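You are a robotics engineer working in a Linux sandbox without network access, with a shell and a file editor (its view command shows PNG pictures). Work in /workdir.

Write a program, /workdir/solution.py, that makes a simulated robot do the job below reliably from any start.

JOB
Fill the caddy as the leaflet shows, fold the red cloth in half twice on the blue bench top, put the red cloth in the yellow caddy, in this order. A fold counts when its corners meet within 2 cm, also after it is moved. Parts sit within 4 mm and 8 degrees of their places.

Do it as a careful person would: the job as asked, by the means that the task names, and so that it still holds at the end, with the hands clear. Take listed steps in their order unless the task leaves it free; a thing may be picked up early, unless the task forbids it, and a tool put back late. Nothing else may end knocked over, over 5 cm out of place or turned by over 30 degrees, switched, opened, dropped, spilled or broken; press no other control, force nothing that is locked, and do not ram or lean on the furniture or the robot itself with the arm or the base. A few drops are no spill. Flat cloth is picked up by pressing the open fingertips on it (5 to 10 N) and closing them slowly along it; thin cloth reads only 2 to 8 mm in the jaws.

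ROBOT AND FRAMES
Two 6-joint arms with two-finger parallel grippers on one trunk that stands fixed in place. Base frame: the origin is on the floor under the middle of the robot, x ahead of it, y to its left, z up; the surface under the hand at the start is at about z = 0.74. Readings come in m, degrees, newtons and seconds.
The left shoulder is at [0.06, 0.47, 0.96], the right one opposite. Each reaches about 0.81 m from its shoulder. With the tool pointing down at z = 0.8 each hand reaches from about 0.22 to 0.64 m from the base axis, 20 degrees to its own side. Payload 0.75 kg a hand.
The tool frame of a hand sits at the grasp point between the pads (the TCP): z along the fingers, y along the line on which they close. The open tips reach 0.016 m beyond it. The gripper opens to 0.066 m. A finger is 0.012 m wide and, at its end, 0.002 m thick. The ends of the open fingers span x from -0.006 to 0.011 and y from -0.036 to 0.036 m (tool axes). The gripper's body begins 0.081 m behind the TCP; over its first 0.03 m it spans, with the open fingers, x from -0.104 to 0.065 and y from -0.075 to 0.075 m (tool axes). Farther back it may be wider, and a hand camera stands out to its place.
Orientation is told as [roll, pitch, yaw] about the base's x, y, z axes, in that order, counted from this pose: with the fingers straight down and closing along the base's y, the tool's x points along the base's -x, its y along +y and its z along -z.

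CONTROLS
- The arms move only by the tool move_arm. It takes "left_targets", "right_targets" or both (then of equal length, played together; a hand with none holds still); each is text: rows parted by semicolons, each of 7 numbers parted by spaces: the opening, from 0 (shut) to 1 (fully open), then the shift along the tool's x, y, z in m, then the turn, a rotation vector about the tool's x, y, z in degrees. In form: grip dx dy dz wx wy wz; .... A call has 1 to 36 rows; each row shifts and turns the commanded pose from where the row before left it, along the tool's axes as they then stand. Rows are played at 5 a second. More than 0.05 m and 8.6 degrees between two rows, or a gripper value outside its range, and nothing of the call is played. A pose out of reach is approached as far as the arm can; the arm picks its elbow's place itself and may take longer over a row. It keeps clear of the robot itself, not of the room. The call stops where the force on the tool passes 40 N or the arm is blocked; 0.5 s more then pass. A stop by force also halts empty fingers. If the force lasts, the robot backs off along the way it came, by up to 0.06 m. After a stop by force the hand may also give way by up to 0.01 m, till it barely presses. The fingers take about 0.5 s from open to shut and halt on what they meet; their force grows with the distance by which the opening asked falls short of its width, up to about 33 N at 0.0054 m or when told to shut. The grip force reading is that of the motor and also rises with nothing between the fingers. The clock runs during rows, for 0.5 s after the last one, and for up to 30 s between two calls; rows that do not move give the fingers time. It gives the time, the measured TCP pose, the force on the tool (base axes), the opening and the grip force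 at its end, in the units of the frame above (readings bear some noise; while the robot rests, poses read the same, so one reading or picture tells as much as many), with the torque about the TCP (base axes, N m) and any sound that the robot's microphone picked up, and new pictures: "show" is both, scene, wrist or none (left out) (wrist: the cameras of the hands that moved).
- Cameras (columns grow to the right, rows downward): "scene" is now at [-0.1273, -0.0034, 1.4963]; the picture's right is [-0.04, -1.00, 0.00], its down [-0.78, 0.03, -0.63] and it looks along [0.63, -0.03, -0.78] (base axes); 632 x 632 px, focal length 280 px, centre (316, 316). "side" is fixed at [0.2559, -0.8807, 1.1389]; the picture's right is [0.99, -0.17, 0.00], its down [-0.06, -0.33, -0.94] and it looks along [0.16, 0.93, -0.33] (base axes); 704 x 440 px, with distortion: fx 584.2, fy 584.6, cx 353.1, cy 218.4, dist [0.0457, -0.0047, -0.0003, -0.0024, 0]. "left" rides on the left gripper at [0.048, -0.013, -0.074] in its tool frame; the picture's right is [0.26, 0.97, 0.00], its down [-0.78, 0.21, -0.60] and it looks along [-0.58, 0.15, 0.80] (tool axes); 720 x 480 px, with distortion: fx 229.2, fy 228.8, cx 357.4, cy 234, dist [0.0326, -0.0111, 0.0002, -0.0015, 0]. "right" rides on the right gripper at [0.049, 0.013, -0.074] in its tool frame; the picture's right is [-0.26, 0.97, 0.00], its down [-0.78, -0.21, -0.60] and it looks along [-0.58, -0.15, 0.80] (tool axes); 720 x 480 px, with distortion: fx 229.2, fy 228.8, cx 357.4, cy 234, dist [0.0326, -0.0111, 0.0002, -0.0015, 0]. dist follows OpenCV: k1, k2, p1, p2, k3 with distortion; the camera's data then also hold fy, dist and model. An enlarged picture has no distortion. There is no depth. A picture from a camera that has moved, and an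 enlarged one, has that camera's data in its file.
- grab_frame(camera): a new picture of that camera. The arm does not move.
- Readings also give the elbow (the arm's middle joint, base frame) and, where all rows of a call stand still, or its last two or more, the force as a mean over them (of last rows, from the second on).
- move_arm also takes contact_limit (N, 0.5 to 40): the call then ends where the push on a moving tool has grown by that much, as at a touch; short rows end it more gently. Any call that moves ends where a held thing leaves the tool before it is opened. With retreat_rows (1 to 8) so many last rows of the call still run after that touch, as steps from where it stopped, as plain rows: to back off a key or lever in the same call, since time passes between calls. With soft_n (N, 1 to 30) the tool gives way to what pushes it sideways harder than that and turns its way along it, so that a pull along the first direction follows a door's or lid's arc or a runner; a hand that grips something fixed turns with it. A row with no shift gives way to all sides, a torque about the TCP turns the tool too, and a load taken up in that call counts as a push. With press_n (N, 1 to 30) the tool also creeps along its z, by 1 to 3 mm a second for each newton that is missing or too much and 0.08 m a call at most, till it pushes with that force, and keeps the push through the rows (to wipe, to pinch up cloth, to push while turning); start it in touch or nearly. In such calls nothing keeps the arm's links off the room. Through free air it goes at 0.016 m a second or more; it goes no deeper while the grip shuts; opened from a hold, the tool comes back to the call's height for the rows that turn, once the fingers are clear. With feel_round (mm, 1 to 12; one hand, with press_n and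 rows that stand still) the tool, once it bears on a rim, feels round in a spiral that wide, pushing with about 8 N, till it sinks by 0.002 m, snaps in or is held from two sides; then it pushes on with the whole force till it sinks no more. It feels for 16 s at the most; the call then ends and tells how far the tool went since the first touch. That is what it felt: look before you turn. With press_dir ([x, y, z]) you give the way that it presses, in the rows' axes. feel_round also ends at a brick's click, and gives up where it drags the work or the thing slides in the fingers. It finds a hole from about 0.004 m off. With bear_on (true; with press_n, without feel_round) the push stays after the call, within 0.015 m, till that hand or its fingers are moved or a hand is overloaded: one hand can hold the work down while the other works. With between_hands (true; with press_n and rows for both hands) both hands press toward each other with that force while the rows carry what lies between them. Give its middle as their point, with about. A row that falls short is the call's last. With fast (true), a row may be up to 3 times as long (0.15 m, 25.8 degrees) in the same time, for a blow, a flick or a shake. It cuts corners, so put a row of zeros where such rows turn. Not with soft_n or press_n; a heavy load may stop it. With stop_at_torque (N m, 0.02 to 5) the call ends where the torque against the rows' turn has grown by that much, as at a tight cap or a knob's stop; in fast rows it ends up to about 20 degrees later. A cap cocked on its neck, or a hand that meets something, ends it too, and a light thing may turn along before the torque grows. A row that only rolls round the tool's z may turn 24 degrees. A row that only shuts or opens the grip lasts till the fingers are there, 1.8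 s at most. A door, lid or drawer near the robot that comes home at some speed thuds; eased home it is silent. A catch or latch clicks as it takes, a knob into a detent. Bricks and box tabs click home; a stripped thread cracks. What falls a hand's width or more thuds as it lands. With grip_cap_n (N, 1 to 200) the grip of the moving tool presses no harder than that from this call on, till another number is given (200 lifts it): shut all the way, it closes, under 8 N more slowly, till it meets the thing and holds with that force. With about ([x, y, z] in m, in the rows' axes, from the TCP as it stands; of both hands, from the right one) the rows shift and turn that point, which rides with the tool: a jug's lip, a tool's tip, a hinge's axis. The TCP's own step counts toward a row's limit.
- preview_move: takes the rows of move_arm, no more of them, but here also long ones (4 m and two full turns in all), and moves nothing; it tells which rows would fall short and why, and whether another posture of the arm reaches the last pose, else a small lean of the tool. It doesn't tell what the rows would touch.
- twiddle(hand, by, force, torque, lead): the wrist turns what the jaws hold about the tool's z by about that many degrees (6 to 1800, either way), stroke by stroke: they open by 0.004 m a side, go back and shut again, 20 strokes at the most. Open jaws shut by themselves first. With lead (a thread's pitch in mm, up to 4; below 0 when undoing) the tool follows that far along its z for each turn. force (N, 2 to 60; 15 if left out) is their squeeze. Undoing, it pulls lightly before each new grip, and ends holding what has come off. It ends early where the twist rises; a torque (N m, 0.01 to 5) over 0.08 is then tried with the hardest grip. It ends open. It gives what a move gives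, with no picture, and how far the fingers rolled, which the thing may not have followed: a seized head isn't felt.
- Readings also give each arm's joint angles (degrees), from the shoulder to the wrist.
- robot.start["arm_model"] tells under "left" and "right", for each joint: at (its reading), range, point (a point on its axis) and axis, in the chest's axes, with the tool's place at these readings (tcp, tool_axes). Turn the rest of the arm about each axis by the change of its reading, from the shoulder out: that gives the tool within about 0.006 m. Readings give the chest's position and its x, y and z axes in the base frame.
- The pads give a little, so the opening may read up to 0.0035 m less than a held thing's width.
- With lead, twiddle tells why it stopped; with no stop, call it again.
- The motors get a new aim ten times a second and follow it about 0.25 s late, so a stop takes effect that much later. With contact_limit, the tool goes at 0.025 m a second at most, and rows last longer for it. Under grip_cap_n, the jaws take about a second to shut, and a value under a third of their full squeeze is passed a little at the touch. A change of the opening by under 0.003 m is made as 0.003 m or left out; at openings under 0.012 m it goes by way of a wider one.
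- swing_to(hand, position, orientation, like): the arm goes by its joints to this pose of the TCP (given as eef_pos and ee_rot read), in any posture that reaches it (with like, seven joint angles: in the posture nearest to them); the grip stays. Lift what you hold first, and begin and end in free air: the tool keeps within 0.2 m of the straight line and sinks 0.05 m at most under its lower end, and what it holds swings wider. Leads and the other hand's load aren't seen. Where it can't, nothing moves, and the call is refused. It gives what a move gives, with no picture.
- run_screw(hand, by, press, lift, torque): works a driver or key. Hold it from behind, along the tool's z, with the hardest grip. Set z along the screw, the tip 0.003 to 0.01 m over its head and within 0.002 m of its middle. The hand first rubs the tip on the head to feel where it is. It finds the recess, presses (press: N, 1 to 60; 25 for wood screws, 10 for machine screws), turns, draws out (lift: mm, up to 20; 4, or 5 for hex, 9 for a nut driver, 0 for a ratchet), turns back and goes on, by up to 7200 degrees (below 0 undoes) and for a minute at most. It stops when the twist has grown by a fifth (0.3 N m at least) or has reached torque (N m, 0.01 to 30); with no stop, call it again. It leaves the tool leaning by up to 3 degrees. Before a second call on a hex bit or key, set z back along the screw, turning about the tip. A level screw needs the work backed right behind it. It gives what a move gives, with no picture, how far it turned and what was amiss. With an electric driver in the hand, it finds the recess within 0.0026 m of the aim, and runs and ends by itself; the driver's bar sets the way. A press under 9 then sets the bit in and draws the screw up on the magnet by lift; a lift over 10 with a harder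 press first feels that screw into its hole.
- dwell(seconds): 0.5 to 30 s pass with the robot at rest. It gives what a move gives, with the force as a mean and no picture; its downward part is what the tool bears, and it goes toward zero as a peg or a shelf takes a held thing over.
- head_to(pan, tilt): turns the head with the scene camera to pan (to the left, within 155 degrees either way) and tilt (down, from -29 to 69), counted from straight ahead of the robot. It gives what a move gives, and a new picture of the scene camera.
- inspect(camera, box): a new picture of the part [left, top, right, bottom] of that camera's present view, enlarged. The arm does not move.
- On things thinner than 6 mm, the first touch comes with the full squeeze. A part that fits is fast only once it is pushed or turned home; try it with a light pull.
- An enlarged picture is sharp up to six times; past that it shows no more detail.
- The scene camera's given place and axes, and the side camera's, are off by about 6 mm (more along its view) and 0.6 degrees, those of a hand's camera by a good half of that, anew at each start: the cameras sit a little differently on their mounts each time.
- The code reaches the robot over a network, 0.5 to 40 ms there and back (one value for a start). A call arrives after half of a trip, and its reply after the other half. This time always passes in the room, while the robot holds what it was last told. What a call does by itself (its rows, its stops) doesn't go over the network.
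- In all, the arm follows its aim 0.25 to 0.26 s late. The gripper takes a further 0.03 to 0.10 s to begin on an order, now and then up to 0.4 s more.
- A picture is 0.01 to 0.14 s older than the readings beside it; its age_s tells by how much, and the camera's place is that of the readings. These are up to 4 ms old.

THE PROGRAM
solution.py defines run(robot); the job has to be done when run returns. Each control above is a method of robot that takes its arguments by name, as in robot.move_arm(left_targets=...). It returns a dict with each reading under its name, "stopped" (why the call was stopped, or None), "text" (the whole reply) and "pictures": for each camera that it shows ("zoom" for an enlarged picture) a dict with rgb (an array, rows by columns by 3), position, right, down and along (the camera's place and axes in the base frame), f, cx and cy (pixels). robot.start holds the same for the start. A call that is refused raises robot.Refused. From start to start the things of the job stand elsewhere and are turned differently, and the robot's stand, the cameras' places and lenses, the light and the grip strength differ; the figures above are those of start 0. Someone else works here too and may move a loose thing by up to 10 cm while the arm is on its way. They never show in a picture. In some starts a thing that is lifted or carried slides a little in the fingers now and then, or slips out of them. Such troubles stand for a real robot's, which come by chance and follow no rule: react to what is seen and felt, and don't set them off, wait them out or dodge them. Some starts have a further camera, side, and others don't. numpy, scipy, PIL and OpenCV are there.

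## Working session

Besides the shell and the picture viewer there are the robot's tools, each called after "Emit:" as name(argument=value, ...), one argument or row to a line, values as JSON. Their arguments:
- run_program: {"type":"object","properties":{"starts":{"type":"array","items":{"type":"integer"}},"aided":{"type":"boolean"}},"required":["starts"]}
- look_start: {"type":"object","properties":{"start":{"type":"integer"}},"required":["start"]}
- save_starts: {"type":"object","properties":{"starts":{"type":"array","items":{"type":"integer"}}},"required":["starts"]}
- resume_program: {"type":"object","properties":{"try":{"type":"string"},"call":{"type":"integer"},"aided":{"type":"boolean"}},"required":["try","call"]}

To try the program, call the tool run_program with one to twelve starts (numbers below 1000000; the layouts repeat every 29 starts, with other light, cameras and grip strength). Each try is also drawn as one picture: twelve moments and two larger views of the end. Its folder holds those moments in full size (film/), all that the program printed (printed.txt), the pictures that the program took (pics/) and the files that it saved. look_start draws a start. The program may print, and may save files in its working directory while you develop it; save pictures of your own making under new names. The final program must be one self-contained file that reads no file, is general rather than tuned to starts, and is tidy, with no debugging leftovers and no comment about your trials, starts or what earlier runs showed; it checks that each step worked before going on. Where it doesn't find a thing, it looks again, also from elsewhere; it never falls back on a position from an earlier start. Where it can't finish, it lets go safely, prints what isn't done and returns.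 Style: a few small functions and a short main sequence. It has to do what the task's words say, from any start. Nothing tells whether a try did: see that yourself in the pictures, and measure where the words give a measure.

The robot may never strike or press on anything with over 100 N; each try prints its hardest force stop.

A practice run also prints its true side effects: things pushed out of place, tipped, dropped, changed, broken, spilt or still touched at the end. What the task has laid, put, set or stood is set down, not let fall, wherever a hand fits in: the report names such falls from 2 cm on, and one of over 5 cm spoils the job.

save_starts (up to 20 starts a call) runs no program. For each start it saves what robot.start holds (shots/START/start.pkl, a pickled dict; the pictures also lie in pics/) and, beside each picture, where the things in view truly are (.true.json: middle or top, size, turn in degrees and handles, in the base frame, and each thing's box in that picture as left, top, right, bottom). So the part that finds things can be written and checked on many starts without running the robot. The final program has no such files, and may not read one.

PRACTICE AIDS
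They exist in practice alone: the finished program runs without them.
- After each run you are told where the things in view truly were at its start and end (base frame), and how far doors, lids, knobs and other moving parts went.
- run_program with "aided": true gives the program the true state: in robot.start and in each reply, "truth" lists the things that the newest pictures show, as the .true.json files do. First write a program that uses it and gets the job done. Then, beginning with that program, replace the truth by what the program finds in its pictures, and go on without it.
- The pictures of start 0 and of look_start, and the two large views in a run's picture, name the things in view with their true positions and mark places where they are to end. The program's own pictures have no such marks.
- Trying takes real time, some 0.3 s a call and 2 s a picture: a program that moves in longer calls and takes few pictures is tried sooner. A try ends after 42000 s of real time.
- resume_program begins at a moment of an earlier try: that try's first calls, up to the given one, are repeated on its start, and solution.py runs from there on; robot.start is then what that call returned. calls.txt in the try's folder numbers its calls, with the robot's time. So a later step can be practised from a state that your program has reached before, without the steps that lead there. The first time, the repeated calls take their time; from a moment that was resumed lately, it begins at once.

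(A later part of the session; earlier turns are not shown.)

```bash
cd /workdir && cat src/a_base.py src/c_arm.py
```

```text
"""Fill the sampling caddy, fold the cloth twice and lay it in the caddy.

Poses are 4 x 4 matrices in the base frame; lengths are in metres.
"""
import collections
import contextlib
import itertools

import cv2
import numpy as np
from scipy.spatial.transform import Rotation

inv, norm, rad = np.linalg.inv, np.linalg.norm, np.radians
UP = np.array([0.0, 0.0, 1.0])
DOWN = np.diag([-1.0, 1.0, -1.0])   # the tool's axes with the fingers straight down
BENCH = 0.74
RIM = 0.034                         # height of the caddy's block of holes
WALL = 0.0255                       # height of the caddy's walls
FLOOR = 0.005                       # height of the caddy's floor
HOLES = {                           # x, y and radius in the caddy's frame, as the leaflet shows
    "red": (0.1, -0.099, 0.0185), "green": (0.1, -0.052, 0.0185),
    "blue": (0.1, -0.005, 0.0185), "purple": (0.1, 0.042, 0.0185),
    "spirit": (0.1, 0.079, 0.0134), "thermometer": (0.0825, 0.109, 0.0077),
    "marker": (0.1175, 0.109, 0.0077)}


class Trouble(Exception):
    """A step did not work."""


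# ---------------------------------------------------------------- geometry

def turn(vector):
    return Rotation.from_rotvec(vector).as_matrix()


def frame(axes=np.eye(3), origin=(0, 0, 0)):
    pose = np.eye(4)
    pose[:3, :3], pose[:3, 3] = axes, origin
    return pose


def nudge(step):
    """The pose of a shift and a rotation vector."""
    return frame(turn(step[3:6]), step[:3])


def twist(pose):
    return np.r_[pose[:3, 3], Rotation.from_matrix(pose[:3, :3]).as_rotvec()]


def apply(pose, points):
    return np.asarray(points) @ pose[:3, :3].T + pose[:3, 3]


def apply_each(poses, edges):
    return np.einsum("kij,snj->skni", poses[:, :3, :3], edges) + poses[:, None, :3, 3]


def shifted(pose, by):
    return frame(pose[:3, :3], pose[:3, 3] + by)


def gap(start, goal):
    """Shift and rotation vector from one pose to another, in base axes."""
    return np.r_[(goal - start)[:3, 3], twist(goal @ inv(start))[3:]]


def blend(start, goal, share):
    step = gap(start, goal) * share
    return frame(turn(step[3:]) @ start[:3, :3], start[:3, 3] + step[:3])


def unit(vector):
    return vector / (norm(vector, axis=-1, keepdims=True) + 1e-12)


def heading(vector):
    return np.arctan2(vector[1], vector[0])


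def along(angle):
    return np.array([np.cos(angle), np.sin(angle), 0.0])


def tool_pose(point, yaw, tilt=0.0):
    """The fingers lean from straight down toward `yaw` and close level, across it."""
    return frame(turn(UP * yaw) @ turn([0, -tilt, 0]) @ DOWN, point)


def slopes(function, at):
    """The value of a function and its Jacobian."""
    value = function(at)
    return value, np.stack([(function(at + 1e-5 * e) - value) / 1e-5 for e in np.eye(len(at))], 1)


# ---------------------------------------------------------------- the arms

JOINTS = [0, 1, 3, 4, 5, 6]
STRETCH = 0.588                     # the wrist's greatest working distance from the shoulder
STIFFNESS = np.array([43, 150, 130, 10, 37, 10])   # of the joints, N m per radian
TIP = frame(origin=(0.0025, 0, 0.016))              # between the fingertips
WRIST = 0.2                         # from the wrist to the TCP


class Arm:
    """One arm. It learns how the true hand differs from the readings and makes up for friction."""

    def __init__(self, cell, side):
        self.cell, self.side = cell, side
        model, chest = cell.reply["arm_model"][side], np.array(cell.reply["chest position"])
        self.pivots = np.array(model["point"])[JOINTS] + chest
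        self.axes = unit(np.array(model["axis"])[JOINTS])
        self.zero = rad(model["at"])[JOINTS]
        self.limits = rad(model["range"])[JOINTS]
        self.rest = frame(Rotation.from_matrix(np.transpose(model["tool_axes"])).as_matrix(), model["tcp"] + chest)
        self.shoulder = self.pivots[1]
        self.aim = self.read()
        self.mount = inv(self.aim) @ View(cell.reply["pictures"][side]).told
        # Errors: six joint offsets, the camera's mount, and the arm's place in the scene camera's frame.
        self.errors = np.zeros(16)
        self.doubt = np.diag(np.square([0.01, 0.012, 0.02, 0.04, 0.03, 0.04, 0.003, 0.003, 0.004,
                                        0.006, 0.006, 0.006, 0.008, 0.008, 0.002, 0.01]))
        self.leaning = np.zeros(6)  # the way each joint moved last
        self.stopped = False
        self.grip = 1.0
        self.held = None            # the pose of a held part in the tool's frame

    def reading(self, name):
        return self.cell.reply[f"{self.side}_{name}"]

    def read(self):
        axes = Rotation.from_euler("xyz", self.reading("ee_rot"), degrees=True).as_matrix()
        return frame(axes @ DOWN, self.reading("eef_pos"))

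    def chain(self, angles):
        """The tool's pose at these joint angles, and its Jacobian."""
        pose, pivots, axes = np.eye(4), [], []
        for pivot, axis, spin in zip(self.pivots, self.axes, turn(self.axes * (angles - self.zero)[:, None])):
            pivots.append(apply(pose, pivot))
            axes.append(pose[:3, :3] @ axis)
            pose = pose @ frame(spin, pivot - spin @ pivot)
        pose = pose @ self.rest
        return pose, np.c_[np.cross(axes, pose[:3, 3] - pivots), axes].T

    def solve(self, goal, angles):
        """Joint angles near the given ones that reach the goal."""
        for _ in range(40):
            pose, jacobian = self.chain(angles)
            miss = gap(pose, goal)
            if norm(miss) < 2e-5:
                return angles
            step = np.linalg.solve(jacobian.T @ jacobian + 1e-6 * np.eye(6), jacobian.T @ miss)
            angles = angles + step * min(1, 0.3 / norm(step))
        raise Trouble(f"the {self.side} hand can't reach {goal[:3, 3].round(2)}")

    def angles(self):
        return self.solve(self.read(), rad(self.reading("joint angles"))[JOINTS])

    def stand(self, errors):
        return frame(turn(UP * errors[15]), errors[12:15] + self.shoulder) @ frame(origin=-self.shoulder)

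    def hand(self, angles=None, errors=None):
        """The true pose of the tool."""
        errors = self.errors if errors is None else errors
        return self.stand(errors) @ self.chain((self.angles() if angles is None else angles) + errors[:6])[0]

    def eye(self, angles=None, errors=None):
        """The true pose of the hand's camera."""
        return self.hand(angles, errors) @ self.mount @ nudge((self.errors if errors is None else errors)[6:12])

    def motors(self, goal, near):
        """The joint readings at which the tool truly is at the goal."""
        return self.solve(inv(self.stand(self.errors)) @ goal, near + self.errors[:6]) - self.errors[:6]

    def learn(self, mismatch, noise):
        """Update the errors so that a measurement's mismatch shrinks (a Kalman step)."""
        miss, slope = slopes(mismatch, self.errors)
        gain = self.doubt @ slope.T @ inv(slope @ self.doubt @ slope.T + noise)
        self.errors = self.errors - gain @ miss
        self.doubt = self.doubt - gain @ slope @ self.doubt + np.diag([1e-6] * 6 + [0] * 10)

    def learn_eye(self, eye, information):
        angles = self.angles()
        self.learn(lambda errors: twist(inv(eye) @ self.eye(angles, errors)),
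                   inv(information + np.eye(6)) + np.diag(np.repeat([0.0008, 0.0025], 3) ** 2))

    def lag(self, angles, leaning):
        """How far the joints rest from their aims, by weight and by friction."""
        lever = norm(self.chain(angles)[0][:2, 3] - self.shoulder[:2]) - 0.05 * abs(np.sin(angles[[1, 2, 4]].sum()))
        sag = np.array([0, 2.8 * lever, 0.35, 0, 0, 0])
        return rad(sag - leaning * np.array([0.13, 0.15 + 1.8 * lever, 0.55, 0.2, 0.3, 0.25]))

    def bearing(self, point):
        return heading(point - self.shoulder)

    def stretch(self, pose):
        return norm(pose[:3, 3] - WRIST * pose[:3, 2] - self.shoulder)

    def reaches(self, pose):
        return self.stretch(pose) <= STRETCH

    def least_tilt(self, point):
        """The least lean from straight down with which the tool reaches a point (inf: it can't)."""
        return next((tilt for tilt in rad(np.arange(0, 71, 2))
                     if self.reaches(tool_pose(point, self.bearing(point), tilt))), np.inf)

    def raised(self, pose, height):
        """A pose lifted by some height, and drawn toward the shoulder as far as the arm needs."""
        pose = shifted(pose, UP * height)
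        while not self.reaches(pose):
            pose = shifted(pose, -0.005 * along(self.bearing(pose[:3, 3])))
        return pose

    def aims(self, path):
        """The poses to command so that the tool truly follows a path."""
        angles = self.angles()
        bias = 0 if self.stopped else angles - self.solve(self.aim, angles) - self.lag(angles, self.leaning)
        aims = []
        for pose in path:
            ahead = self.motors(pose, angles)
            self.leaning = np.where(np.abs(ahead - angles) > rad(0.04), np.sign(ahead - angles), self.leaning)
            angles = ahead
            aims.append(self.chain(angles - self.lag(angles, self.leaning) - bias)[0])
        return aims

    def move(self, *goals, **options):
        return self.cell.move({self: goals}, **options)

    def settle(self, goal, within=0.002, tries=4):
        for _ in range(tries):
            if norm(gap(self.hand(), goal) * np.repeat([1, 0.1], 3)) < within:
                break
            self.move(goal)

    def jaws(self, *openings, **options):
        """Work the fingers, one row for each opening, while the tool stays."""
        return self.cell.play({self: [(self.aim, opening) for opening in openings]}, **options)

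    def loaded(self, aim, force):
        """The aim with which the soft joints push by a further force."""
        angles = self.solve(aim, self.angles())
        return self.chain(angles + force @ self.chain(angles)[1][:3] / STIFFNESS)[0]

    def press(self, pose, newtons):
        """Bear down on a surface with the fingertips of a pose, learning its height. Gives the aim without the push."""
        for attempt in range(5):
            self.settle(shifted(pose, UP * 0.012), 0.003)
            self.move(pose, step=0.004)
            light = self.aim
            self.cell.play({self: [(self.loaded(light, -UP * newtons * share), self.grip) for share in (0.4, 0.7, 1, 1)]})
            angles, before = self.angles(), self.hand()
            self.learn(lambda errors: ((self.hand(angles, errors) - pose) @ TIP)[2:3, 3], [[0.001 ** 2]])
            if abs(before[2, 3] - pose[2, 3]) < 0.0025:
                return light
            self.cell.play({self: [(light, self.grip)]})
        raise Trouble(f"the {self.side} hand doesn't find the bench")

    def creep(self, point, shift):
        """Shift a point of the tool by a few millimetres, without reversing the shoulder or elbow.
        Gives the shift that is due."""
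        angles = self.angles()
        pose, jacobian = self.chain(angles + self.errors[:6])
        lever = jacobian[:3] + np.cross(jacobian[3:].T, pose[:3, :3] @ point).T
        step = np.linalg.solve(jacobian, [0, 0, shift[2], 0, 0, 0])
        onward = np.where(np.isin(range(6), (1, 2)) & (step * self.leaning < 0), 0, step)
        if abs(lever[2] @ onward) > 0.4 * abs(shift[2]):
            step = onward
        step[[0, 4]] += np.linalg.solve(lever[:2, [0, 4]], (shift - lever @ step)[:2])
        before, self.leaning = self.leaning, np.where(np.abs(step) > rad(0.03), np.sign(step), self.leaning)
        slack = 0.8 * (self.lag(angles, before) - self.lag(angles, self.leaning))
        self.cell.play({self: [(self.chain(self.solve(self.aim, angles) + step + slack)[0], self.grip)]})
        return lever @ step

    def posture(self, goal):
        """The joint readings for a pose, with the elbow up and all joints within their ranges."""
        side = 1 if self.side == "left" else -1
        bearing = self.bearing(goal[:3, 3])
        spin = (bearing - heading(goal[:3, 1]) + 1.5 * np.pi) % (2 * np.pi) - np.pi
        angles = self.motors(goal, np.array([-side * bearing, 0.4, 1.3, 0, 1.2, -side * spin]))
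        if np.any(np.abs(angles - self.limits.mean(1)) > np.diff(self.limits)[:, 0] / 2 - rad(4)):
            raise Trouble(f"the {self.side} arm has no posture for {goal[:3, 3].round(2)}")
        return angles

    def swing(self, goal):
        """Go through free air to a pose, by the joints; this also tells the arm's aim anew."""
        angles = self.posture(goal)
        self.leaning = np.sign(angles - self.angles())
        aim = self.chain(angles - self.lag(angles, self.leaning))[0]
        euler = Rotation.from_matrix(aim[:3, :3] @ DOWN).as_euler("xyz", degrees=True)
        self.cell.call("swing_to", hand=self.side, position=aim[:3, 3].tolist(), orientation=euler.tolist(),
                       like=np.insert(np.degrees(angles), 2, 0).tolist())
        self.aim, self.stopped = aim, False

    def carry(self, goal):
        """Go gently to a pose by the joints, never below the lower end."""
        start, end = self.angles(), self.posture(goal)
        count = int(np.abs(end - start).max() / rad(5)) + 2
        path = [self.hand(angles) for angles in np.linspace(start, end, count)]
        low = min(path[0][2, 3], goal[2, 3])
        self.move(*(shifted(pose, UP * max(0, low - pose[2, 3])) for pose in path[1:]))

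    def park(self):
        side = 1 if self.side == "left" else -1
        aside = tool_pose((0.27, 0.62 * side, 1.08), rad(35 * side))
        if norm(gap(self.hand(), aside)[:3]) > 0.05:
            self.swing(aside)

    def look(self, points=None):
        """A picture of the hand's camera, enlarged on the points if any are given."""
        view = self.cell.picture(self.side, self.eye(), points)
        view.pose = self.eye()
        return view

    def sight(self, points=None):
        """Measure the camera's pose on the caddy and learn from it."""
        view, caddy = self.look(points), self.cell.caddy
        if self.doubt[3:6, 3:6].trace() > 1e-3:
            spins = turn(rad(list(itertools.product(range(-8, 9), range(-8, 9), range(-6, 7, 2)))))
            seen = best_overlap(view, np.array([view.pose @ frame(s) @ inv(view.pose) @ caddy for s in spins]))
            view.pose = caddy @ inv(seen) @ view.pose
        view.pose, information, met = fit_caddy(view, caddy)
        print('calib',self.side,met.sum()) #DEV
        if met.sum() < 80:
            return None
        self.learn_eye(view.pose, information)
        return view


class Cell:
    """The robot and what it knows of the bench."""

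    def __init__(self, robot):
        self.robot, self.reply = robot, robot.start
        self.lenses = {name: View(picture) for name, picture in robot.start["pictures"].items()}
        self.left, self.right = self.arms = [Arm(self, side) for side in ("left", "right")]
        self.scene_error = np.eye(4)
        self.caddy = None

    def call(self, control, **arguments):
        reply = getattr(self.robot, control)(**arguments)
        if "left_eef_pos" in reply:
            self.reply = reply
        return reply

    def picture(self, camera, pose, points):
        if points is None:
            return View(self.call("grab_frame", camera=camera)["pictures"][camera])
        self.lenses[camera].pose = pose
        return View(self.call("inspect", camera=camera, box=self.lenses[camera].box(points))["pictures"]["zoom"])

    def scene(self, points=None):
        """A picture of the scene camera, enlarged on the points if any are given."""
        view = self.picture("scene", self.scene_error @ self.lenses["scene"].told, points)
        view.pose = self.scene_error @ view.told
        return view

    def play(self, rows, **options):
        """Command each arm's list of (pose, opening)."""
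        aims, texts = {arm: arm.aim for arm in rows}, {arm: [] for arm in rows}
        for row in zip(*rows.values()):
            steps = [gap(aims[arm], pose) for arm, (pose, _) in zip(rows, row)]
            parts = 1 + int(max(max(norm(step[:3]) / 0.049, norm(step[3:]) / rad(8.4)) for step in steps))
            for arm, (pose, opening) in zip(rows, row):
                poses = [blend(aims[arm], pose, i / parts) for i in range(parts + 1)]
                for a, b in itertools.pairwise(poses):
                    step = twist(inv(a) @ b) * np.repeat([1, 180 / np.pi], 3)
                    texts[arm].append((" ".join(f"{v:.5f}" for v in [opening, *step]), b, opening))
                aims[arm] = pose
        for first in range(0, len(texts[arm]), 36):
            batch = {arm: text[first:first + 36] for arm, text in texts.items()}
            reply = self.call("move_arm", **options,
                              **{f"{arm.side}_targets": ";".join(r[0] for r in text) for arm, text in batch.items()})
            for arm, text in batch.items():
                _, aim, arm.grip = text[-1]
                arm.stopped = bool(reply["stopped"])
                arm.aim = arm.read() if arm.stopped else aim
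            if reply["stopped"]:
                raise Trouble(reply["stopped"])

    def move(self, goals, step=0.035, **options):
        """Take arms together along straight lines through their lists of true poses."""
        paths, starts = {arm: [] for arm in goals}, [arm.hand() for arm in goals]
        for ends in zip(*goals.values()):
            steps = [gap(a, b) for a, b in zip(starts, ends)]
            parts = 1 + int(max(max(norm(s[:3]) / step, norm(s[3:]) / rad(7)) for s in steps))
            for arm, a, b in zip(goals, starts, ends):
                paths[arm] += [blend(a, b, (i + 1) / parts) for i in range(parts)]
            starts = ends
        return self.play({arm: [(aim, arm.grip) for aim in arm.aims(path)] for arm, path in paths.items()}, **options)


def caddy_corners(caddy, margin=0.0):
    return apply(caddy, list(itertools.product((-0.13 - margin, 0.13 + margin), (-0.124 - margin, 0.124 + margin), (0, RIM))))


def survey(cell):
    """Find the caddy, and level the scene camera on it."""
    for arm in cell.arms:
        arm.park()
    cell.lenses["scene"] = wide = View(cell.call("head_to", pan=0, tilt=50)["pictures"]["scene"])
    seen, met = find_caddy(cell.scene(caddy_corners(find_caddy(wide)[0], 0.04)))
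    cell.caddy = levelled(seen)
    cell.scene_error = cell.caddy @ inv(seen) @ cell.scene_error


def calibrate(arm):
    """Look at the caddy from several postures to learn the arm's errors."""
    middle = arm.cell.caddy[:3, 3]
    bearing = arm.bearing(middle)
    distance = norm((middle - arm.shoulder)[:2])
    for height, back, swerve, spin in ((0.28, 0.1, 0, 0), (0.2, 0.06, 0.12, -50), (0.2, 0.06, -0.12, 50), (0.24, 0.2, 0, 0)):
        point = arm.shoulder + along(bearing + swerve) * min(distance - back, 0.6 - back)
        point[2] = BENCH + height
        tilt = np.clip(np.arctan2(norm((middle - point)[:2]), height) - rad(30), 0, rad(30))
        pose = tool_pose(point, heading(middle - point), tilt) @ frame(turn(UP * rad(spin)))
        arm.swing(pose)
        arm.sight(caddy_corners(arm.cell.caddy, 0.04) if arm.doubt[3:6, 3:6].trace() < 1e-3 else None)
```

```bash
cd /workdir && cat src/x_dev.py src/x_cloth.py src/y_cloth.py src/e18.py
```

```text
import pickle
np.set_printoptions(precision=3,suppress=True,linewidth=170)
TRUTH={}
import builtins
_log=open('log.txt','w')
def print(*a): builtins.print(*a,file=_log,flush=True)
_call=Cell.call
def _note(r):
    for t in r.get('truth') or []: TRUTH[t['name']+('T' if 'top' in t else '')]=t
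def _spy(self,control,**a):
    r=_call(self,control,**a); _note(r)
    if r.get('stopped'): print('STOP',r['time_s'],r['stopped'])
    extra=[l for l in r['text'].split('\n') if not l.startswith(('left_','right_','time_s','chest','head pan','truth','left joints','right joints','stopped','stops so')) and l.strip()]
    if extra and control in ('move_arm','swing_to'): print('TEXT',r.get('time_s'),' | '.join(extra)[:260])
    return r
Cell.call=_spy
U=np.repeat([1e3,57.3],3)
TAB=np.array([[0.455, -0.2, 0.384, 0.258], [0.51, -0.227, 0.398, 0.266], [0.509, -0.284, 0.399, 0.239], [0.534, -0.249, 0.385, 0.236], [0.44, -0.045, 0.404, 0.432], [0.511, -0.257, 0.401, 0.272], [0.56, -0.494, 0.455, 0.02], [0.455, -0.35, 0.384, 0.06], [0.557, -0.21, 0.459, 0.298], [0.496, -0.358, 0.41, 0.104], [0.455, -0.2, 0.41, 0.204], [0.471, -0.299, 0.384, 0.208], [0.474, -0.45, 0.415, 0.072], [0.505, -0.15, 0.447, 0.284], [0.455, -0.3, 0.387, 0.146], [0.487, -0.394, 0.405, 0.165], [0.507, -0.344, 0.383, 0.118], [0.455, -0.2, 0.415, 0.232], [0.51, -0.259, 0.407, 0.264], [0.481, -0.324, 0.418, 0.088], [0.539, -0.256, 0.397, 0.171], [0.447, -0.406, 0.377, 0.079], [0.526, -0.317, 0.388, 0.114], [0.48, -0.354, 0.385, 0.134], [0.483, -0.216, 0.386, 0.219], [0.455, -0.2, 0.403, 0.221], [0.473, -0.22, 0.414, 0.266], [0.488, -0.237, 0.413, 0.227], [0.565, -0.34, 0.419, 0.154]])
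def layout():
    return int(np.argmin(norm(TAB-[*TRUTH['yellow caddy']['centre'][:2],*TRUTH['red cloth']['centre'][:2]],axis=1)))
def say(arm,tag='',goal=None):
    H=arm.hand()
    print(tag,arm.side[0],'t',arm.cell.reply['time_s'],H[:3,3],'' if goal is None else (gap(goal,H)*U).round(1),'F',arm.reading('force'),'gap',arm.reading('finger_gap'),arm.reading('gripper_force'))
def to_scene(cell):
    t=TRUTH['yellow caddy']; return cell.caddy@inv(frame(turn(UP*rad(t['yaw'])),(*t['centre'][:2],BENCH)))
def cloth(cell,tag='',pic=True):
    if not hasattr(cell,'cbox'):
        m=np.array(TRUTH['red cloth']['centre']); cell.cbox=m+np.array([[-.2,.25,0],[.2,-.25,0],[.2,.25,.12],[-.2,-.25,0]])
    if pic: cell.scene(cell.cbox)
    t=TRUTH['red cloth']; c=apply(cell.G,t['own_corners'])
    print(tag,'cloth',(c-[0,0,.74]).__mul__(1000).round().astype(int).tolist(),t['top_z'],t.get('lies_open')); return c

def guarded(f):
    def run(robot):
        try: f(robot)
        except Exception:
            import traceback; print(traceback.format_exc()[-700:])
    return run
N={'purple':'purple capped bottle','blue':'blue capped bottle','green':'green capped bottle','red':'red capped bottle','spirit':'small spirit bottle','thermometer':'thermometer case','marker':'black labelling marker'}
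D=[]
def keep(tag,v,arm,part,**more):
    D.append(dict(tag=tag,k=part.name,rgb=cv2.imencode('.png',v.rgb.astype(np.uint8))[1],pose=v.pose,focal=v.focal,centre=v.centre,dist=v.dist,hand=arm.hand(),truth=dict(TRUTH.get(N[part.name],{})),caddy=arm.cell.caddy,**more))
    pickle.dump(D[-1],open('d.pkl','ab'))
def err(cell,part,pose):
    t=TRUTH.get(N[part.name])
    if not t: return ''
    return ((apply(pose,UP*part.height/2)-apply(cell.G,t['centre']))*1e3).round(1),round((np.degrees(heading(pose[:,0])-heading(cell.G[:,0]))-t['yaw']+90+180)%360-180),t['tilt']
def at_tip(point,yaw,tilt=0): return tool_pose(point,yaw,tilt)@inv(TIP)
def fit_tilt(arm,pts,yaw,lo=0):
    return next(t for t in rad(np.arange(lo,70,2)) if all(arm.stretch(at_tip(p,yaw,t))<.58 for p in pts))
def about_tip(P,rv):
    T=P@TIP; return frame(turn(rv)@T[:3,:3],T[:3,3])@inv(TIP)
def eased(arm,P):
    axis=unit(np.cross(P[:3,2],(P@TIP)[:3,3]-arm.shoulder))
    for a in rad(np.arange(0,70)):
        Q=about_tip(P,axis*a)
        if arm.reaches(Q): return Q
    raise Trouble('out of reach')
def see(cell,tag=''):
    m=np.array(TRUTH['red cloth']['centre'])
    if not hasattr(cell,'cbox'): cell.cbox=m+np.array([[-.2,.25,0],[.2,-.25,0],[.2,.25,.12],[-.2,-.25,0]])
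    o=cloth_outline(cell.scene(cell.cbox)); cloth(cell,tag,False); return o
def sight_cloth(arm,o):
    v=arm.look(); before=arm.hand()
    pose,info,met=fit_outline(v,o)
    arm.learn_eye(pose,info); print('sight',arm.side,met.sum(),len(met),(gap(before,arm.hand())*U).round(1))
def pinch(cell,poses,o,op=1.0,n=6,steps=6):
    for a,P in poses.items():
        a.swing(eased(a,shifted(P,UP*.14))); a.jaws(1)
        if o is not None: sight_cloth(a,o)
        a.jaws(op)
        if len(poses)>1 and a is cell.left and norm((poses[cell.left]-poses[cell.right])[:3,3])<.25: a.park()
    light={}
    for a,P in list(poses.items())[::-1]:
        if norm((a.hand()-P)[:3,3])>.2: a.swing(eased(a,shifted(P,UP*.1)@frame(origin=(0,0,-.04))))
        light[a]=a.press(P,n); say(a,'press',P)
    if len(poses)==1: a.look()
    pushed={a:a.aim for a in poses}
    squeeze(cell,{a:[(pushed[a],x) for x in np.r_[np.linspace(op,0,steps+1)[1:],0,0]] for a in poses})
    for a,P in poses.items(): say(a,'shut',P); a.stopped=False
    squeeze(cell,{a:[(light[a],0)] for a in poses})
def squeeze(cell,rows):
    """play rows on, through stops for a thing that seems to leave the fingers"""
    import re
    for _ in range(8):
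        try: return cell.play(rows)
        except Trouble as t:
            if 'left the tool' not in str(t): raise
            n=int(re.search(r'row (\d+)',str(t))[1])
            for a in rows: a.stopped=False
            rows={a:r[min(n-1,len(r)-1):] for a,r in rows.items()}
def line(H,way):
    a,b=[(P@TIP)[:3,3] for P in H.values()]; u=unit(np.cross(UP,a-b)); u*=np.sign(u@way)
    return frame(turn(UP*heading(u)),(a+b)/2)
def fold(cell,H,way,goal,depth,pull,tag):
    F=line(H,way)
    rel={a:shifted(inv(F)@P,np.array([0,1,0])*np.sign((inv(F)@P@TIP)[1,3])*pull/2) for a,P in H.items()}
    drag=depth+.02; hang=depth-.015
    def at(G,x,z,roll=0): return {a:eased(a,G@nudge([x,0,z,0,roll,0])@rel[a]) for a in H}
    def go(*ps): cell.move({a:[p[a] for p in ps] for a in H},step=.02)
    top=goal@frame(origin=(-drag,0,0))
    go(at(F,0,.02),at(F,0,depth/2),*[at(blend(F,top,s),0,depth+.02) for s in (0,.25,.5,.75,1)])
    cloth(cell,tag+'up'); print([a.reading('finger_gap') for a in H])
    if tag=='2':
        for a in H: a.look()
    path=[at(goal,-drag*(1-s),h,rad(15)*s) for s,h in ((0,hang),(.2,hang-.012),(.4,hang*.72),(.6,hang*.48),(.8,hang*.25),(1,.008))]
    go(*path)
    cell.play({a:[(a.aim,.15),(a.aim,.3),(a.aim,.45)] for a in H})
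    go(at(goal,.02,.028,rad(15)),at(goal,.02,.13,rad(15)))
    for a in H: a.park()
    return see(cell,tag+'done')
def fold1(cell,mid,rho,op=.7,inset=.019,pull=.008,off=0,way=1,skew=0):
    L,R=cell.arms; o=see(cell); c=corners_of(o); c[:,2]=BENCH+.001
    X=unit(c[3]+c[2]-c[0]-c[1]); Y=np.cross(UP,X); hx=heading(X)
    A=(c[1]+c[2])/2; B=(c[0]+c[3])/2; Y=unit(B-A); M=(A+B)/2-X*off; A=edge(o,M,-Y)+Y*inset; B=edge(o,M,Y)-Y*inset; A-=X*skew; B+=X*skew
    H={L:at_tip(B,hx-np.pi/2,fit_tilt(L,[B],hx-np.pi/2,10)),R:at_tip(A,hx+np.pi/2,fit_tilt(R,[A],hx+np.pi/2,10))}
    pinch(cell,H,o,op)
    rho+=np.pi*(way<0); return fold(cell,H,X*way,frame(turn(UP*rho),np.r_[mid,BENCH+.001]+along(rho)*.075),.15,pull,'1')
def edge(o,M,u):
    v=np.cross(UP,u); s=o[(abs((o-M)@v)<.025)&((o-M)@u>0)]; return M+u*np.median((s-M)@u)
def fold2(cell,o,rho,folded,dy,tf,to,inset=.008,op=.7,pull=.004,side=-1,shift=.0):
    L,R=cell.arms
    c=apply(frame(turn(UP*rho)),corners_of(apply(frame(turn(UP*-rho)),o)))
    Y=unit(c[0]-c[1]); X=np.cross(Y,UP); M=(c[0]+c[1])/2+X*.07; M[2]=BENCH+.001
    other=L if folded is R else R
    A=edge(o,M,X)-X*.02; B=edge(o,M,-X)+X*inset; print('grips',A,B,norm(A-B))
    H={folded:at_tip(A,heading(-X)+rad(dy),rad(tf)),other:at_tip(B,heading(X),rad(to))}; print('stretch',[a.stretch(P) for a,P in H.items()])
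    H={a:H[a] for a in cell.arms}
    pinch(cell,H,o,op)
    F=line(H,Y*side)
    return fold(cell,H,Y*side,F@frame(origin=(.09+shift,0,0)),.19,pull,'2')
def begin(robot,arms=(0,1)):
    cell=Cell(robot); _note(robot.start); k=layout(); survey(cell); cell.G=to_scene(cell)
    for i in arms: calibrate(cell.arms[i]); cell.arms[i].park()
    return cell,k

def save(cell): pickle.dump(dict(errors=[(a.errors,a.doubt,a.aim,a.leaning) for a in cell.arms],caddy=cell.caddy,G=cell.G,se=cell.scene_error),open('state.pkl','wb'))
def strip(o,rho=0):
    c=apply(frame(turn(UP*rho)),corners_of(apply(frame(turn(UP*-rho)),o))); Y=unit(c[0]+c[3]-c[1]-c[2]); M=c.mean(0); M[2]=BENCH
    return M,np.cross(Y,UP),Y
def scoop_pose(a,E,out,op,roll,clear=.005):
    half=op*.033; g=E+out*(clear-half*np.cos(roll))+UP*((half+.002)*np.sin(roll))
    yaw=heading(np.cross(out,UP)); yaw+=np.pi*(np.cos(yaw-a.bearing(g))<0)
    return next(P for t in rad(np.arange(0,45,2)) for P in [about_tip(at_tip(g+UP*.008*np.sin(t),yaw,t),np.cross(UP,out)*roll)] if a.reaches(P))

def spread(c): return int(round(1e3*max(norm(a-b) for a in c for b in c)))
def scoop(cell,a,o,out_hint,op=.6,roll=5,clear=.005,n=7,side=0):
    M,X,Y=strip(o); out=max((X,-X,Y,-Y),key=lambda u:u@out_hint)
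    E=edge(o,M+np.cross(UP,out)*side,out); P=scoop_pose(a,E,out,op,rad(roll),clear)
    print('scoop',a.side,E,out,'tilt',np.degrees(np.arccos(-P[2,2])).round())
    pinch(cell,{a:P},o,op,n); return P,out
def held_at(a,P,point,out,roll=0,yaw=0):
    """the scoop pose P with its tip at a point, rolled so that the wrist leads along -out*sign"""
    T=P@TIP; lean=np.arcsin(T[:3,2]@out)
    return eased(a,frame(turn(UP*yaw)@turn(np.cross(UP,out)*(lean+roll))@T[:3,:3],point)@inv(TIP))
def let_off(a,P,way,op=.35):
    a.jaws(op/2,op); a.move(eased(a,shifted(P,way*.025+UP*.015)),eased(a,shifted(P,way*.03+UP*.12)),step=.02); a.park()
def fold2A(cell,a,o,hint,apex=.12,tail=.027,drag=0):
    M,X,Y=strip(o); out=Y*np.sign(Y@hint); far=edge(o,M,-out)
    P,out=scoop(cell,a,o,out); S=(P@TIP)[:3,3]; S[2]=BENCH
    if drag: path=[(0,.02),(0,.1),(0,drag)]
    else: path=[(0,.015),(.025,.06),(.07,apex*.9),(.13,apex),(.19,apex)]
    a.move(*[held_at(a,P,S-out*s+UP*h,out) for s,h in path],step=.02)
    o2=see(cell,'mid'); a.look(); print('gap',a.reading('finger_gap'))
    c=apply(cell.G,TRUTH['red cloth']['own_corners']); low=c[[1,2]] if hint[1]>0 else c[[0,3]]; up=c[[0,3]] if hint[1]>0 else c[[1,2]]
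    tip=(a.hand()@TIP)[:3,3]; v=np.cross(UP,out); print('upper corners rel tip',(up-tip)@v*1e3,(up-tip)[:,2]*1e3)
    side=((up-tip)@v).mean(); goal=low.mean(0)-v*side+out*tail; goal[2]=BENCH
    d=goal-tip; d[2]=0; h0=tip[2]-BENCH
    path=[(.25,h0*.93,4),(.5,h0*.75,8),(.7,h0*.52,12),(.87,h0*.28,15),(1,.012,15)]
    poses=[held_at(a,P,goal-d*(1-s)+UP*h,out,-rad(r)) for s,h,r in path]
    a.move(*poses,step=.02); a.settle(poses[-1],.003,2); say(a,'laid',poses[-1]); a.look(); cloth(cell,'laid')
    let_off(a,poses[-1],-out)
    o=see(cell,'2done'); print('SPREAD2',spread(np.array(TRUTH['red cloth']['own_corners']))); return o
def relay(cell,a,o,hint,depth,flip=False,**k):
    """scoop an edge of the packet, hang it and lay it down again"""
    P,out=scoop(cell,a,o,hint,**k); S=(P@TIP)[:3,3]; S[2]=BENCH
    a.move(*[held_at(a,P,S-out*s*depth+UP*h*depth,out) for s,h in ((0,.1),(.1,.4),(.35,.75),(.7,.98),(.85,1.15))],step=.02)
    cloth(cell,'hang'); a.look(); print('gap',a.reading('finger_gap'))
    way=-out if flip else out; end=S-out*depth if flip else S; hang=depth-.025
    poses=[held_at(a,P,end-way*depth*(1-s)+UP*h,out,rad(15)*s*(way@out)) for s,h in ((0,hang+.03),(0,hang),(.2,hang-.012),(.4,hang*.72),(.6,hang*.48),(.8,hang*.25),(1,.012))]
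    a.move(*poses,step=.02); let_off(a,poses[-1],way)
    o=see(cell,'relaid'); print('SPREAD3',spread(np.array(TRUTH['red cloth']['own_corners']))); return o

def shut(cell,a,light,op,drift=np.zeros(3),steps=6):
    pushed=a.aim; rows=[(shifted(pushed,drift*s),op*(1-s)) for s in np.r_[np.linspace(0,1,steps+1)[1:],1,1]]
    for i in range(3):
        try: cell.play({a:rows}); break
        except Trouble: a.stopped=False; a.aim=a.read(); rows=rows[-3:]
    say(a,'shut'); a.stopped=False; cell.play({a:[(shifted(light,drift),0)]})
def approach(a,P,o,op):
    a.swing(eased(a,shifted(P,UP*.14))); a.jaws(1)
    if o is not None: sight_cloth(a,o)
    a.jaws(op)
def scoop2(cell,a,o,out_hint,op=.6,roll=5,clear=.005,n=7,keep=1,side=0):
    M,X,Y=strip(o); out=max((X,-X,Y,-Y),key=lambda u:u@out_hint)
    E=edge(o,M-X*side,out); P=scoop_pose(a,E,out,op,rad(roll),clear); approach(a,P,o,op)
    light=a.press(P,n); say(a,'press',P); print('torque',a.reading('torque')); a.look(); drift=-out*op*.033*keep
    shut(cell,a,light,op,drift); a.look(); return shifted(P,drift),out
def flip(cell,a,o,hint,yaw=0,bow=0,top=.18,**k):
    P,out=scoop2(cell,a,o,hint,**k); S=(P@TIP)[:3,3]; S[2]=BENCH; v=np.cross(out,UP)
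    up=[(0,.02,0),(.02,.06,.4),(.06,.1,.8),(.1,.14,1),(.13,top-.01,1),(.16,top,1)]
    a.move(*[held_at(a,P,S-out*s+UP*h+v*bow*w,out,0,rad(yaw)*w) for s,h,w in up],step=.02); a.look(); cloth(cell,'mid')
    c=apply(cell.G,TRUTH['red cloth']['own_corners']); low=c[[1,2]]
    tip=(a.hand()@TIP)[:3,3]
    goal=S-out*((S-low.mean(0))@out-.024); d=goal-tip; d[2]=0; h0=tip[2]-BENCH
    poses=[held_at(a,P,goal-d*(1-s)+UP*max(h0*h,.012),out,-rad(r),rad(yaw)*w) for s,h,r,w in [(.25,.9,8,1),(.5,.68,15,.8),(.75,.38,15,.4),(1,0,15,0)]]
    a.move(*poses[:2],step=.02); a.look(); cloth(cell,'down'); a.move(*poses[2:],step=.02); a.look()
    let_off(a,poses[-1],-out)
    o=see(cell,'2done'); print('SPREAD2',spread(np.array(TRUTH['red cloth']['own_corners']))); return o
def tip_pose(point, yaw, tilt=0.0, roll=0.0):
    return frame(turn(along(yaw) * roll) @ tool_pose(point, yaw, tilt)[:3, :3], point) @ inv(TIP)
def tip(arm): return (arm.hand() @ TIP)[:3, 3]
def own(cell): return apply(cell.G, TRUTH['red cloth']['own_corners'])
def rel(cell,tag):
    c=own(cell); print(tag,'rel',((c-c[0])*1e3).round().astype(int).tolist(),'SPREAD',spread(c),'open',TRUTH['red cloth']['lies_open'])
def scoop3(arm, o, E, out, op=1, roll=1.5, n=10, clear=.007, least=0, gain=150, more=3, ff=1.5, over=0):
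    """returns the point under the inner fingertip"""
    cell=arm.cell; half=op*.033; roll=rad(roll); axis=np.cross(UP,out)
    g=E+out*(clear-half); g[2]=BENCH+(half+.002)*np.sin(roll)
    yaw=heading(axis); yaw+=np.pi*(np.cos(yaw-arm.bearing(g))<0); sign=np.sign(axis@along(yaw))
    tilt=next(t for t in rad(np.arange(least,45,2)) if arm.reaches(tip_pose(g,yaw,t,sign*roll)))
    P=tip_pose(g+UP*.008*np.sin(tilt),yaw,tilt,sign*roll)
    arm.swing(eased(arm,shifted(P,UP*.14))); arm.jaws(1)
    if o is not None: sight_cloth(arm,o)
    arm.jaws(op)
    light=arm.press(P,n); say(arm,'press',P); arm.look()
    start,aim,force,log=tip(arm),arm.aim,-out*ff,[]
    def at(A,s): return shifted(about_tip(A,axis*rad(more)*s),-out*(half+over)*s)
    for shares in np.linspace(0,1,10)[1:].reshape(3,3):
        squeeze(cell,{arm:[(arm.loaded(at(aim,s),force),op*(1-s)) for s in shares]})
        miss=(start-out*(half+over)*shares[-1]-tip(arm))*[1,1,0]; force=force+gain*miss
        log.append([round(float(x),1) for x in (miss@out*1e3,miss@axis*1e3,np.degrees(np.arcsin(-arm.hand()[:3,2]@out)),arm.reading('force')[2])])
    squeeze(cell,{arm:[(arm.aim,0)]*2})
    print('drift',arm.side,log,force,arm.reading('finger_gap')); arm.look()
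    squeeze(cell,{arm:[(at(light,1),0)]})
    return start-out*half,yaw,tilt
def end_corners(o):
    M,X,Y=strip(o); c=corners_of(o); c[:,2]=BENCH; return c,X,Y
def slip_off(arm,P,way,op=.5,rise=.5):
    """open the upper finger only, then draw the lower one out from under the cloth"""
    side=P[:3,1]*np.sign(-P[:3,1]@way+1e-9)
    squeeze(arm.cell,{arm:[(shifted(arm.aim,side*s*op*.033),op*s) for s in (.33,.66,1)]}); Q=shifted(P,side*op*.033)
    arm.move(eased(arm,shifted(Q,way*.07+UP*.07*rise)),eased(arm,shifted(Q,way*.08+UP*.14)),step=.02); arm.park()
def fold5(cell,o,inL=.024,inR=.022,top=.2,rollL=-50,rollR=35,endL=-45,tail=0,kL={},kR=dict(op=.6,roll=3,n=6,more=2,ff=1),rise=.5,hl=.012,op=.5):
    L,R=cell.arms; c,X,Y=end_corners(o); hx=heading(X); c0=own(cell)
    A=c[2]-X*inL+Y*.03; A=edge(o,A,-Y); B=c[1]+X*inR+Y*.03; B=edge(o,B,-Y); A[2]=B[2]=BENCH
    a,_,tL=scoop3(L,o,A,-Y,**kL); gL=(a-A)@Y; a[2]=BENCH
    L.move(tip_pose(a+UP*.02,hx,tL),tip_pose(a+UP*.04,hx,tL/2,rad(rollL/2)),tip_pose(a+UP*.045+Y*.015,hx,0,rad(rollL)),step=.02)
    cloth(cell,'liftL'); L.look(); print('gap',L.reading('finger_gap'),'corner-tip',((own(cell)[[1,2]]-tip(L))*1e3).round().tolist())
    b,_,tR=scoop3(R,None,B,-Y,least=10,**kR); gR=(b-B)@Y; b[2]=BENCH; print('g',gL,gR)
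    def both(pa,pb,rl=rollL,rr=rollR): return (eased(L,tip_pose(pa,hx,0,rad(rl))),eased(R,tip_pose(pb,hx,tR,rad(rr))))
    def go(*ps): cell.move({L:[p[0] for p in ps],R:[p[1] for p in ps]},step=.02)
    go(both(a+UP*.045+Y*.015,b+UP*.025,rr=0),both(a+UP*.06,b+UP*.06),both(a+UP*top*.9-Y*.075,b+UP*top*.9-Y*.075))
    o2=see(cell,'top'); L.look(); R.look()
    t=own(cell); low=t[[0,3]].mean(0); print('seen',((corners_of(o2)[3]-low)*1e3).round())
    v=c0[[1,2]].mean(0)-a; ga=low-X*(v@X)+Y*(v@Y-tail); ga[2]=BENCH; gb=ga+(b-a)-2*Y*((b-a)@Y)
    path=[both(ga-Y*d+UP*h,gb-Y*d+UP*h) for d,h in ((.15,.13),(.10,.08),(.055,.05))]
    path.append(both(ga-Y*.005+UP*.04,gb+UP*.025))
    go(*path); say(L,'down',path[-1][0]);say(R,'down',path[-1][1]); cloth(cell,'down'); L.look(); R.look()
    R.jaws(.2,.4); R.move(eased(R,shifted(path[-1][1],Y*.01+UP*.03-X*.02)),eased(R,shifted(path[-1][1],-Y*.03+UP*.12-X*.03)),step=.02); R.park()
    P=tip_pose(ga+UP*hl,hx,0,rad(endL)); L.move(P,step=.01); L.settle(P,.002,3); say(L,'laid',P); L.look(); cloth(cell,'laid')
    slip_off(L,P,Y,op,rise); o=see(cell,'2done'); rel(cell,'2'); return o
@guarded
def run(robot):
    cell,k=begin(robot); L,R=cell.arms; X,Y=np.eye(3)[:2]
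    o=fold1(cell,(.40,.16),0,way=-1,off=.0005,skew=.003); save(cell); rel(cell,'1')
    o=fold5(cell,o)
```

```bash
cd /workdir && cat runs/029_start12/log.txt | cut -c1-250 | tail -50; ls runs/029_start12; sed -n 66,82p runs/029_start12/calls.txt
```

```text
calib left 230
calib left 184
calib left 229
calib left 221
calib right 252
calib right 304
calib right 224
calib right 255
 cloth [[267, 272, 1], [271, -110, 2], [570, -117, 1], [566, 266, 1]] 0.743 1.0
sight left 127 169 [-4.1  1.2  1.4  0.2  0.3 -0.1]
sight right 119 169 [-1.7  1.7 -3.2 -0.4  0.1  0. ]
press r t 44.8 [ 0.418 -0.099  0.757] [ 2.3  0.7  0.2  0.2 -0.5  0.2] F [4.5, 4.2, 11.6] gap 0.0462 0.0
press l t 54.4 [0.418 0.245 0.758] [ 0.   0.1  0.4 -0.2 -0.3  0.4] F [5.4, -5.6, 18.4] gap 0.0459 0.1
shut l t 62.3 [0.416 0.245 0.758] [-1.2  0.4  0.6 -0.2 -0.1  0.2] F [-0.8, -0.3, 18.8] gap 0.0078 4.4
shut r t 62.3 [ 0.418 -0.1    0.757] [ 2.3  0.3  0.1  0.  -0.7  0.3] F [-3.8, -0.8, 11.1] gap 0.007 2.8
1up cloth [[501, 350, 35], [493, -31, 45], [507, -40, 45], [508, 340, 33]] 0.929 0.1
[0.0022, 0.0026]
1done cloth [[454, 355, 1], [456, -26, 1], [458, -37, 2], [459, 346, 2]] 0.759 0.53
1 rel [[0, 0, 0], [2, -381, 0], [4, -392, 1], [5, -9, 1]] SPREAD 392 open 0.53
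sight left 56 137 [-0.3  1.3  0.2  0.1  0.   0.2]
press l t 89.3 [ 0.433 -0.01   0.758] [ 0.9 -0.9 -0.6 -0.4  1.  -0.2] F [12.9, -17.9, 19.6] gap 0.0659 0.0
drift left [[0.4, 0.7, 2.1, 19.8], [0.4, -0.0, 3.1, 20.3], [-1.2, 1.2, 3.7, 20.5]] [ 0.27   1.554 -0.   ] 0.0118
liftL cloth [[455, 351, 1], [456, -19, 1], [452, 34, 50], [461, 341, 2]] 0.811 0.5
gap 0.0115 corner-tip [[26.0, -57.0, -46.0], [22.0, -5.0, 3.0]]
press r t 107.0 [ 0.34  -0.026  0.758] [-0.  -3.1 -0.8 -0.2  0.  -0.1] F [0.1, -0.1, 14.8] gap 0.04 0.0
drift right [[-5.7, 0.5, 2.7, 18.9], [-0.5, 3.5, 4.3, 14.9], [-2.4, 3.4, 4.5, 17.1]] [ 1.082  2.299 -0.   ] 0.0033
g 0.05798958729391659 0.029437355668180305
top cloth [[449, 158, 1], [351, -123, 114], [459, -57, 189], [455, 147, 2]] 0.95 0.33
seen [-6.  5.  0.]
down l t 120.0 [0.433 0.105 0.789] [ 0.3  1.  -1.5 -0.2 -0.2  0.5] F [9.8, -7.2, -8.5] gap 0.0115 22.1
down r t 120.0 [0.335 0.115 0.784] [-0.4  0.6  5.6  0.3 -0.3 -0.2] F [-7.1, -12.5, 3.0] gap 0.0033 5.1
down cloth [[453, 161, 1], [344, 33, 33], [452, 89, 41], [458, 150, 2]] 0.798 0.25
laid l t 128.1 [0.432 0.107 0.763] [-0.6 -1.  -0.3  0.  -0.  -0.1] F [3.2, -1.5, 3.9] gap 0.0115 22.0
laid cloth [[453, 161, 1], [344, 39, 28], [451, 91, 14], [458, 150, 2]] 0.78 0.26
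2done cloth [[449, 162, 1], [342, 40, 27], [475, 142, 20], [454, 152, 2]] 0.78 0.27
2 rel [[0, 0, 0], [-107, -122, 26], [26, -20, 19], [5, -10, 1]] SPREAD 168 open 0.27
calls.txt
film
film.png
log.txt
pics
printed.txt
solution.py
state.pkl
66 86.5 s move_arm
67 87.9 s move_arm
68 89.3 s move_arm
69 89.3 s grab_frame
70 91.0 s move_arm
71 92.2 s move_arm
72 93.3 s move_arm
73 94.3 s move_arm
74 94.3 s grab_frame
75 95.1 s move_arm
76 97.5 s move_arm
77 97.5 s inspect
78 97.6 s grab_frame
79 100.2 s swing_to
80 101.2 s move_arm
81 102.1 s move_arm
82 103.5 s move_arm
```

Emit:
resume_program(
  try="029_start12",
  call=73,
  aided=true,
)

```text
start 12: the program ran to its end; ended at 100 s after 7 calls; force stops 0; side effects: tap cloth is still touched; picture: runs/030_start12/film.png
truly, at the start (base frame, m): red capped bottle middle [0.269, -0.446, 0.782], turned -63.0 degrees; green capped bottle middle [0.274, -0.356, 0.782], turned -107.0 degrees; blue capped bottle middle [0.263, -0.554, 0.782], turned -49.0 degrees; purple capped bottle middle [0.42, -0.227, 0.782], turned 9.0 degrees; small spirit bottle middle [0.35, -0.222, 0.785], turned 122.0 degrees; thermometer case middle [0.643, -0.229, 0.807], turned -94.0 degrees; black labelling marker middle [0.646, -0.181, 0.807], turned -94.0 degrees; red cloth middle [0.415, 0.072, 0.741], its own corners [[0.259, 0.269, 0.741], [0.263, -0.113, 0.742], [0.562, -0.119, 0.741], [0.558, 0.263, 0.741]], 100% lying open; blue bench top top [0.56, -0.095, 0.74], turned -90.0 degrees; yellow caddy top [0.467, -0.477, 0.745], turned 75.0 degrees; yellow caddy middle [0.474, -0.45, 0.757], turned 75.0 degrees; leaflet middle [0.682, 0.089, 0.873], turned -89.0 degrees; pen stand middle [0.645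, -0.205, 0.755], turned -94.0 degrees
truly, at the end (base frame, m): red capped bottle middle [0.269, -0.446, 0.782], turned -63.0 degrees; green capped bottle middle [0.274, -0.356, 0.782], turned -107.0 degrees; blue capped bottle middle [0.263, -0.554, 0.782], turned -49.0 degrees; purple capped bottle middle [0.42, -0.227, 0.782], turned 9.0 degrees; small spirit bottle middle [0.35, -0.222, 0.785], turned 122.0 degrees; thermometer case middle [0.643, -0.229, 0.807], turned -94.0 degrees; black labelling marker middle [0.646, -0.181, 0.807], turned -94.0 degrees; red cloth middle [0.382, 0.154, 0.744], its own corners [[0.447, 0.348, 0.741], [0.445, 0.016, 0.741], [0.447, 0.016, 0.742], [0.453, 0.337, 0.742]], 49% lying open; blue bench top top [0.56, -0.095, 0.74], turned -90.0 degrees; yellow caddy top [0.467, -0.477, 0.745], turned 75.0 degrees; leaflet middle [0.682, 0.089, 0.873], turned -89.0 degrees; pen stand middle [0.645, -0.205, 0.755], turned -94.0 degrees; yellow caddy middle [0.474, -0.45, 0.757], turned 75.0 degrees
start 95.0 0.0122 23.4 [10.2, -19.3, 19.8] None
0 95.9 0.0122 23.1 [9.2, -17.7, 20.8] None
.02 96.7 0.0122 22.9 [7.6, -17.8, 20.8] None
0 97.4 0.0122 23.7 [9.1, -17.0, 21.1] None
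.1 98.2 0.0122 23.3 [7.5, -15.5, 21.0] None
0 98.9 0.0122 23.2 [7.1, -15.2, 21.3] None
cap 99.7 0.0122 22.9 [7.2, -14.3, 20.9] None
time_s: 100.4
left_eef_pos: [0.4221, 0.01, 0.7586]
left_ee_rot: [2.1, -13.9, 4.0]
left_force: [6.3, -13.9, 21.8]
left_mean force: [6.38, -14.31, 21.42]
left_torque: [0.3, 0.34, 0.16]
left_finger_gap: 0.0122
left_gripper_force: 23.3
left_joint angles: [56.2, 59.0, 0.0, 52.8, -14.6, 63.8, 66.4]
left_elbow: [0.22, 0.2309, 1.0639]
right_eef_pos: [0.2675, -0.615, 1.079]
right_ee_rot: [3.7, 0.6, -35.4]
right_force: [3.1, -3.2, -0.2]
right_mean force: [3.82, -2.53, 0.3]
right_torque: [-0.11, -0.09, 0.0]
right_finger_gap: 0.0296
right_gripper_force: 0.0
right_joint angles: [-37.8, -19.5, 0.0, 106.5, 3.7, 93.8, -2.3]
right_elbow: [0.0249, -0.443, 1.263]
left joints allow a turn about the tool's z of: [240.0, -100.0]
chest position: [-0.0004, 0.0, 0.9599]
chest axes: [[1.0, 0.0, 0.0003], [0.0, 1.0, 0.0001], [-0.0003, -0.0001, 1.0]]
head pan, tilt: [0.0, 50.0]
```

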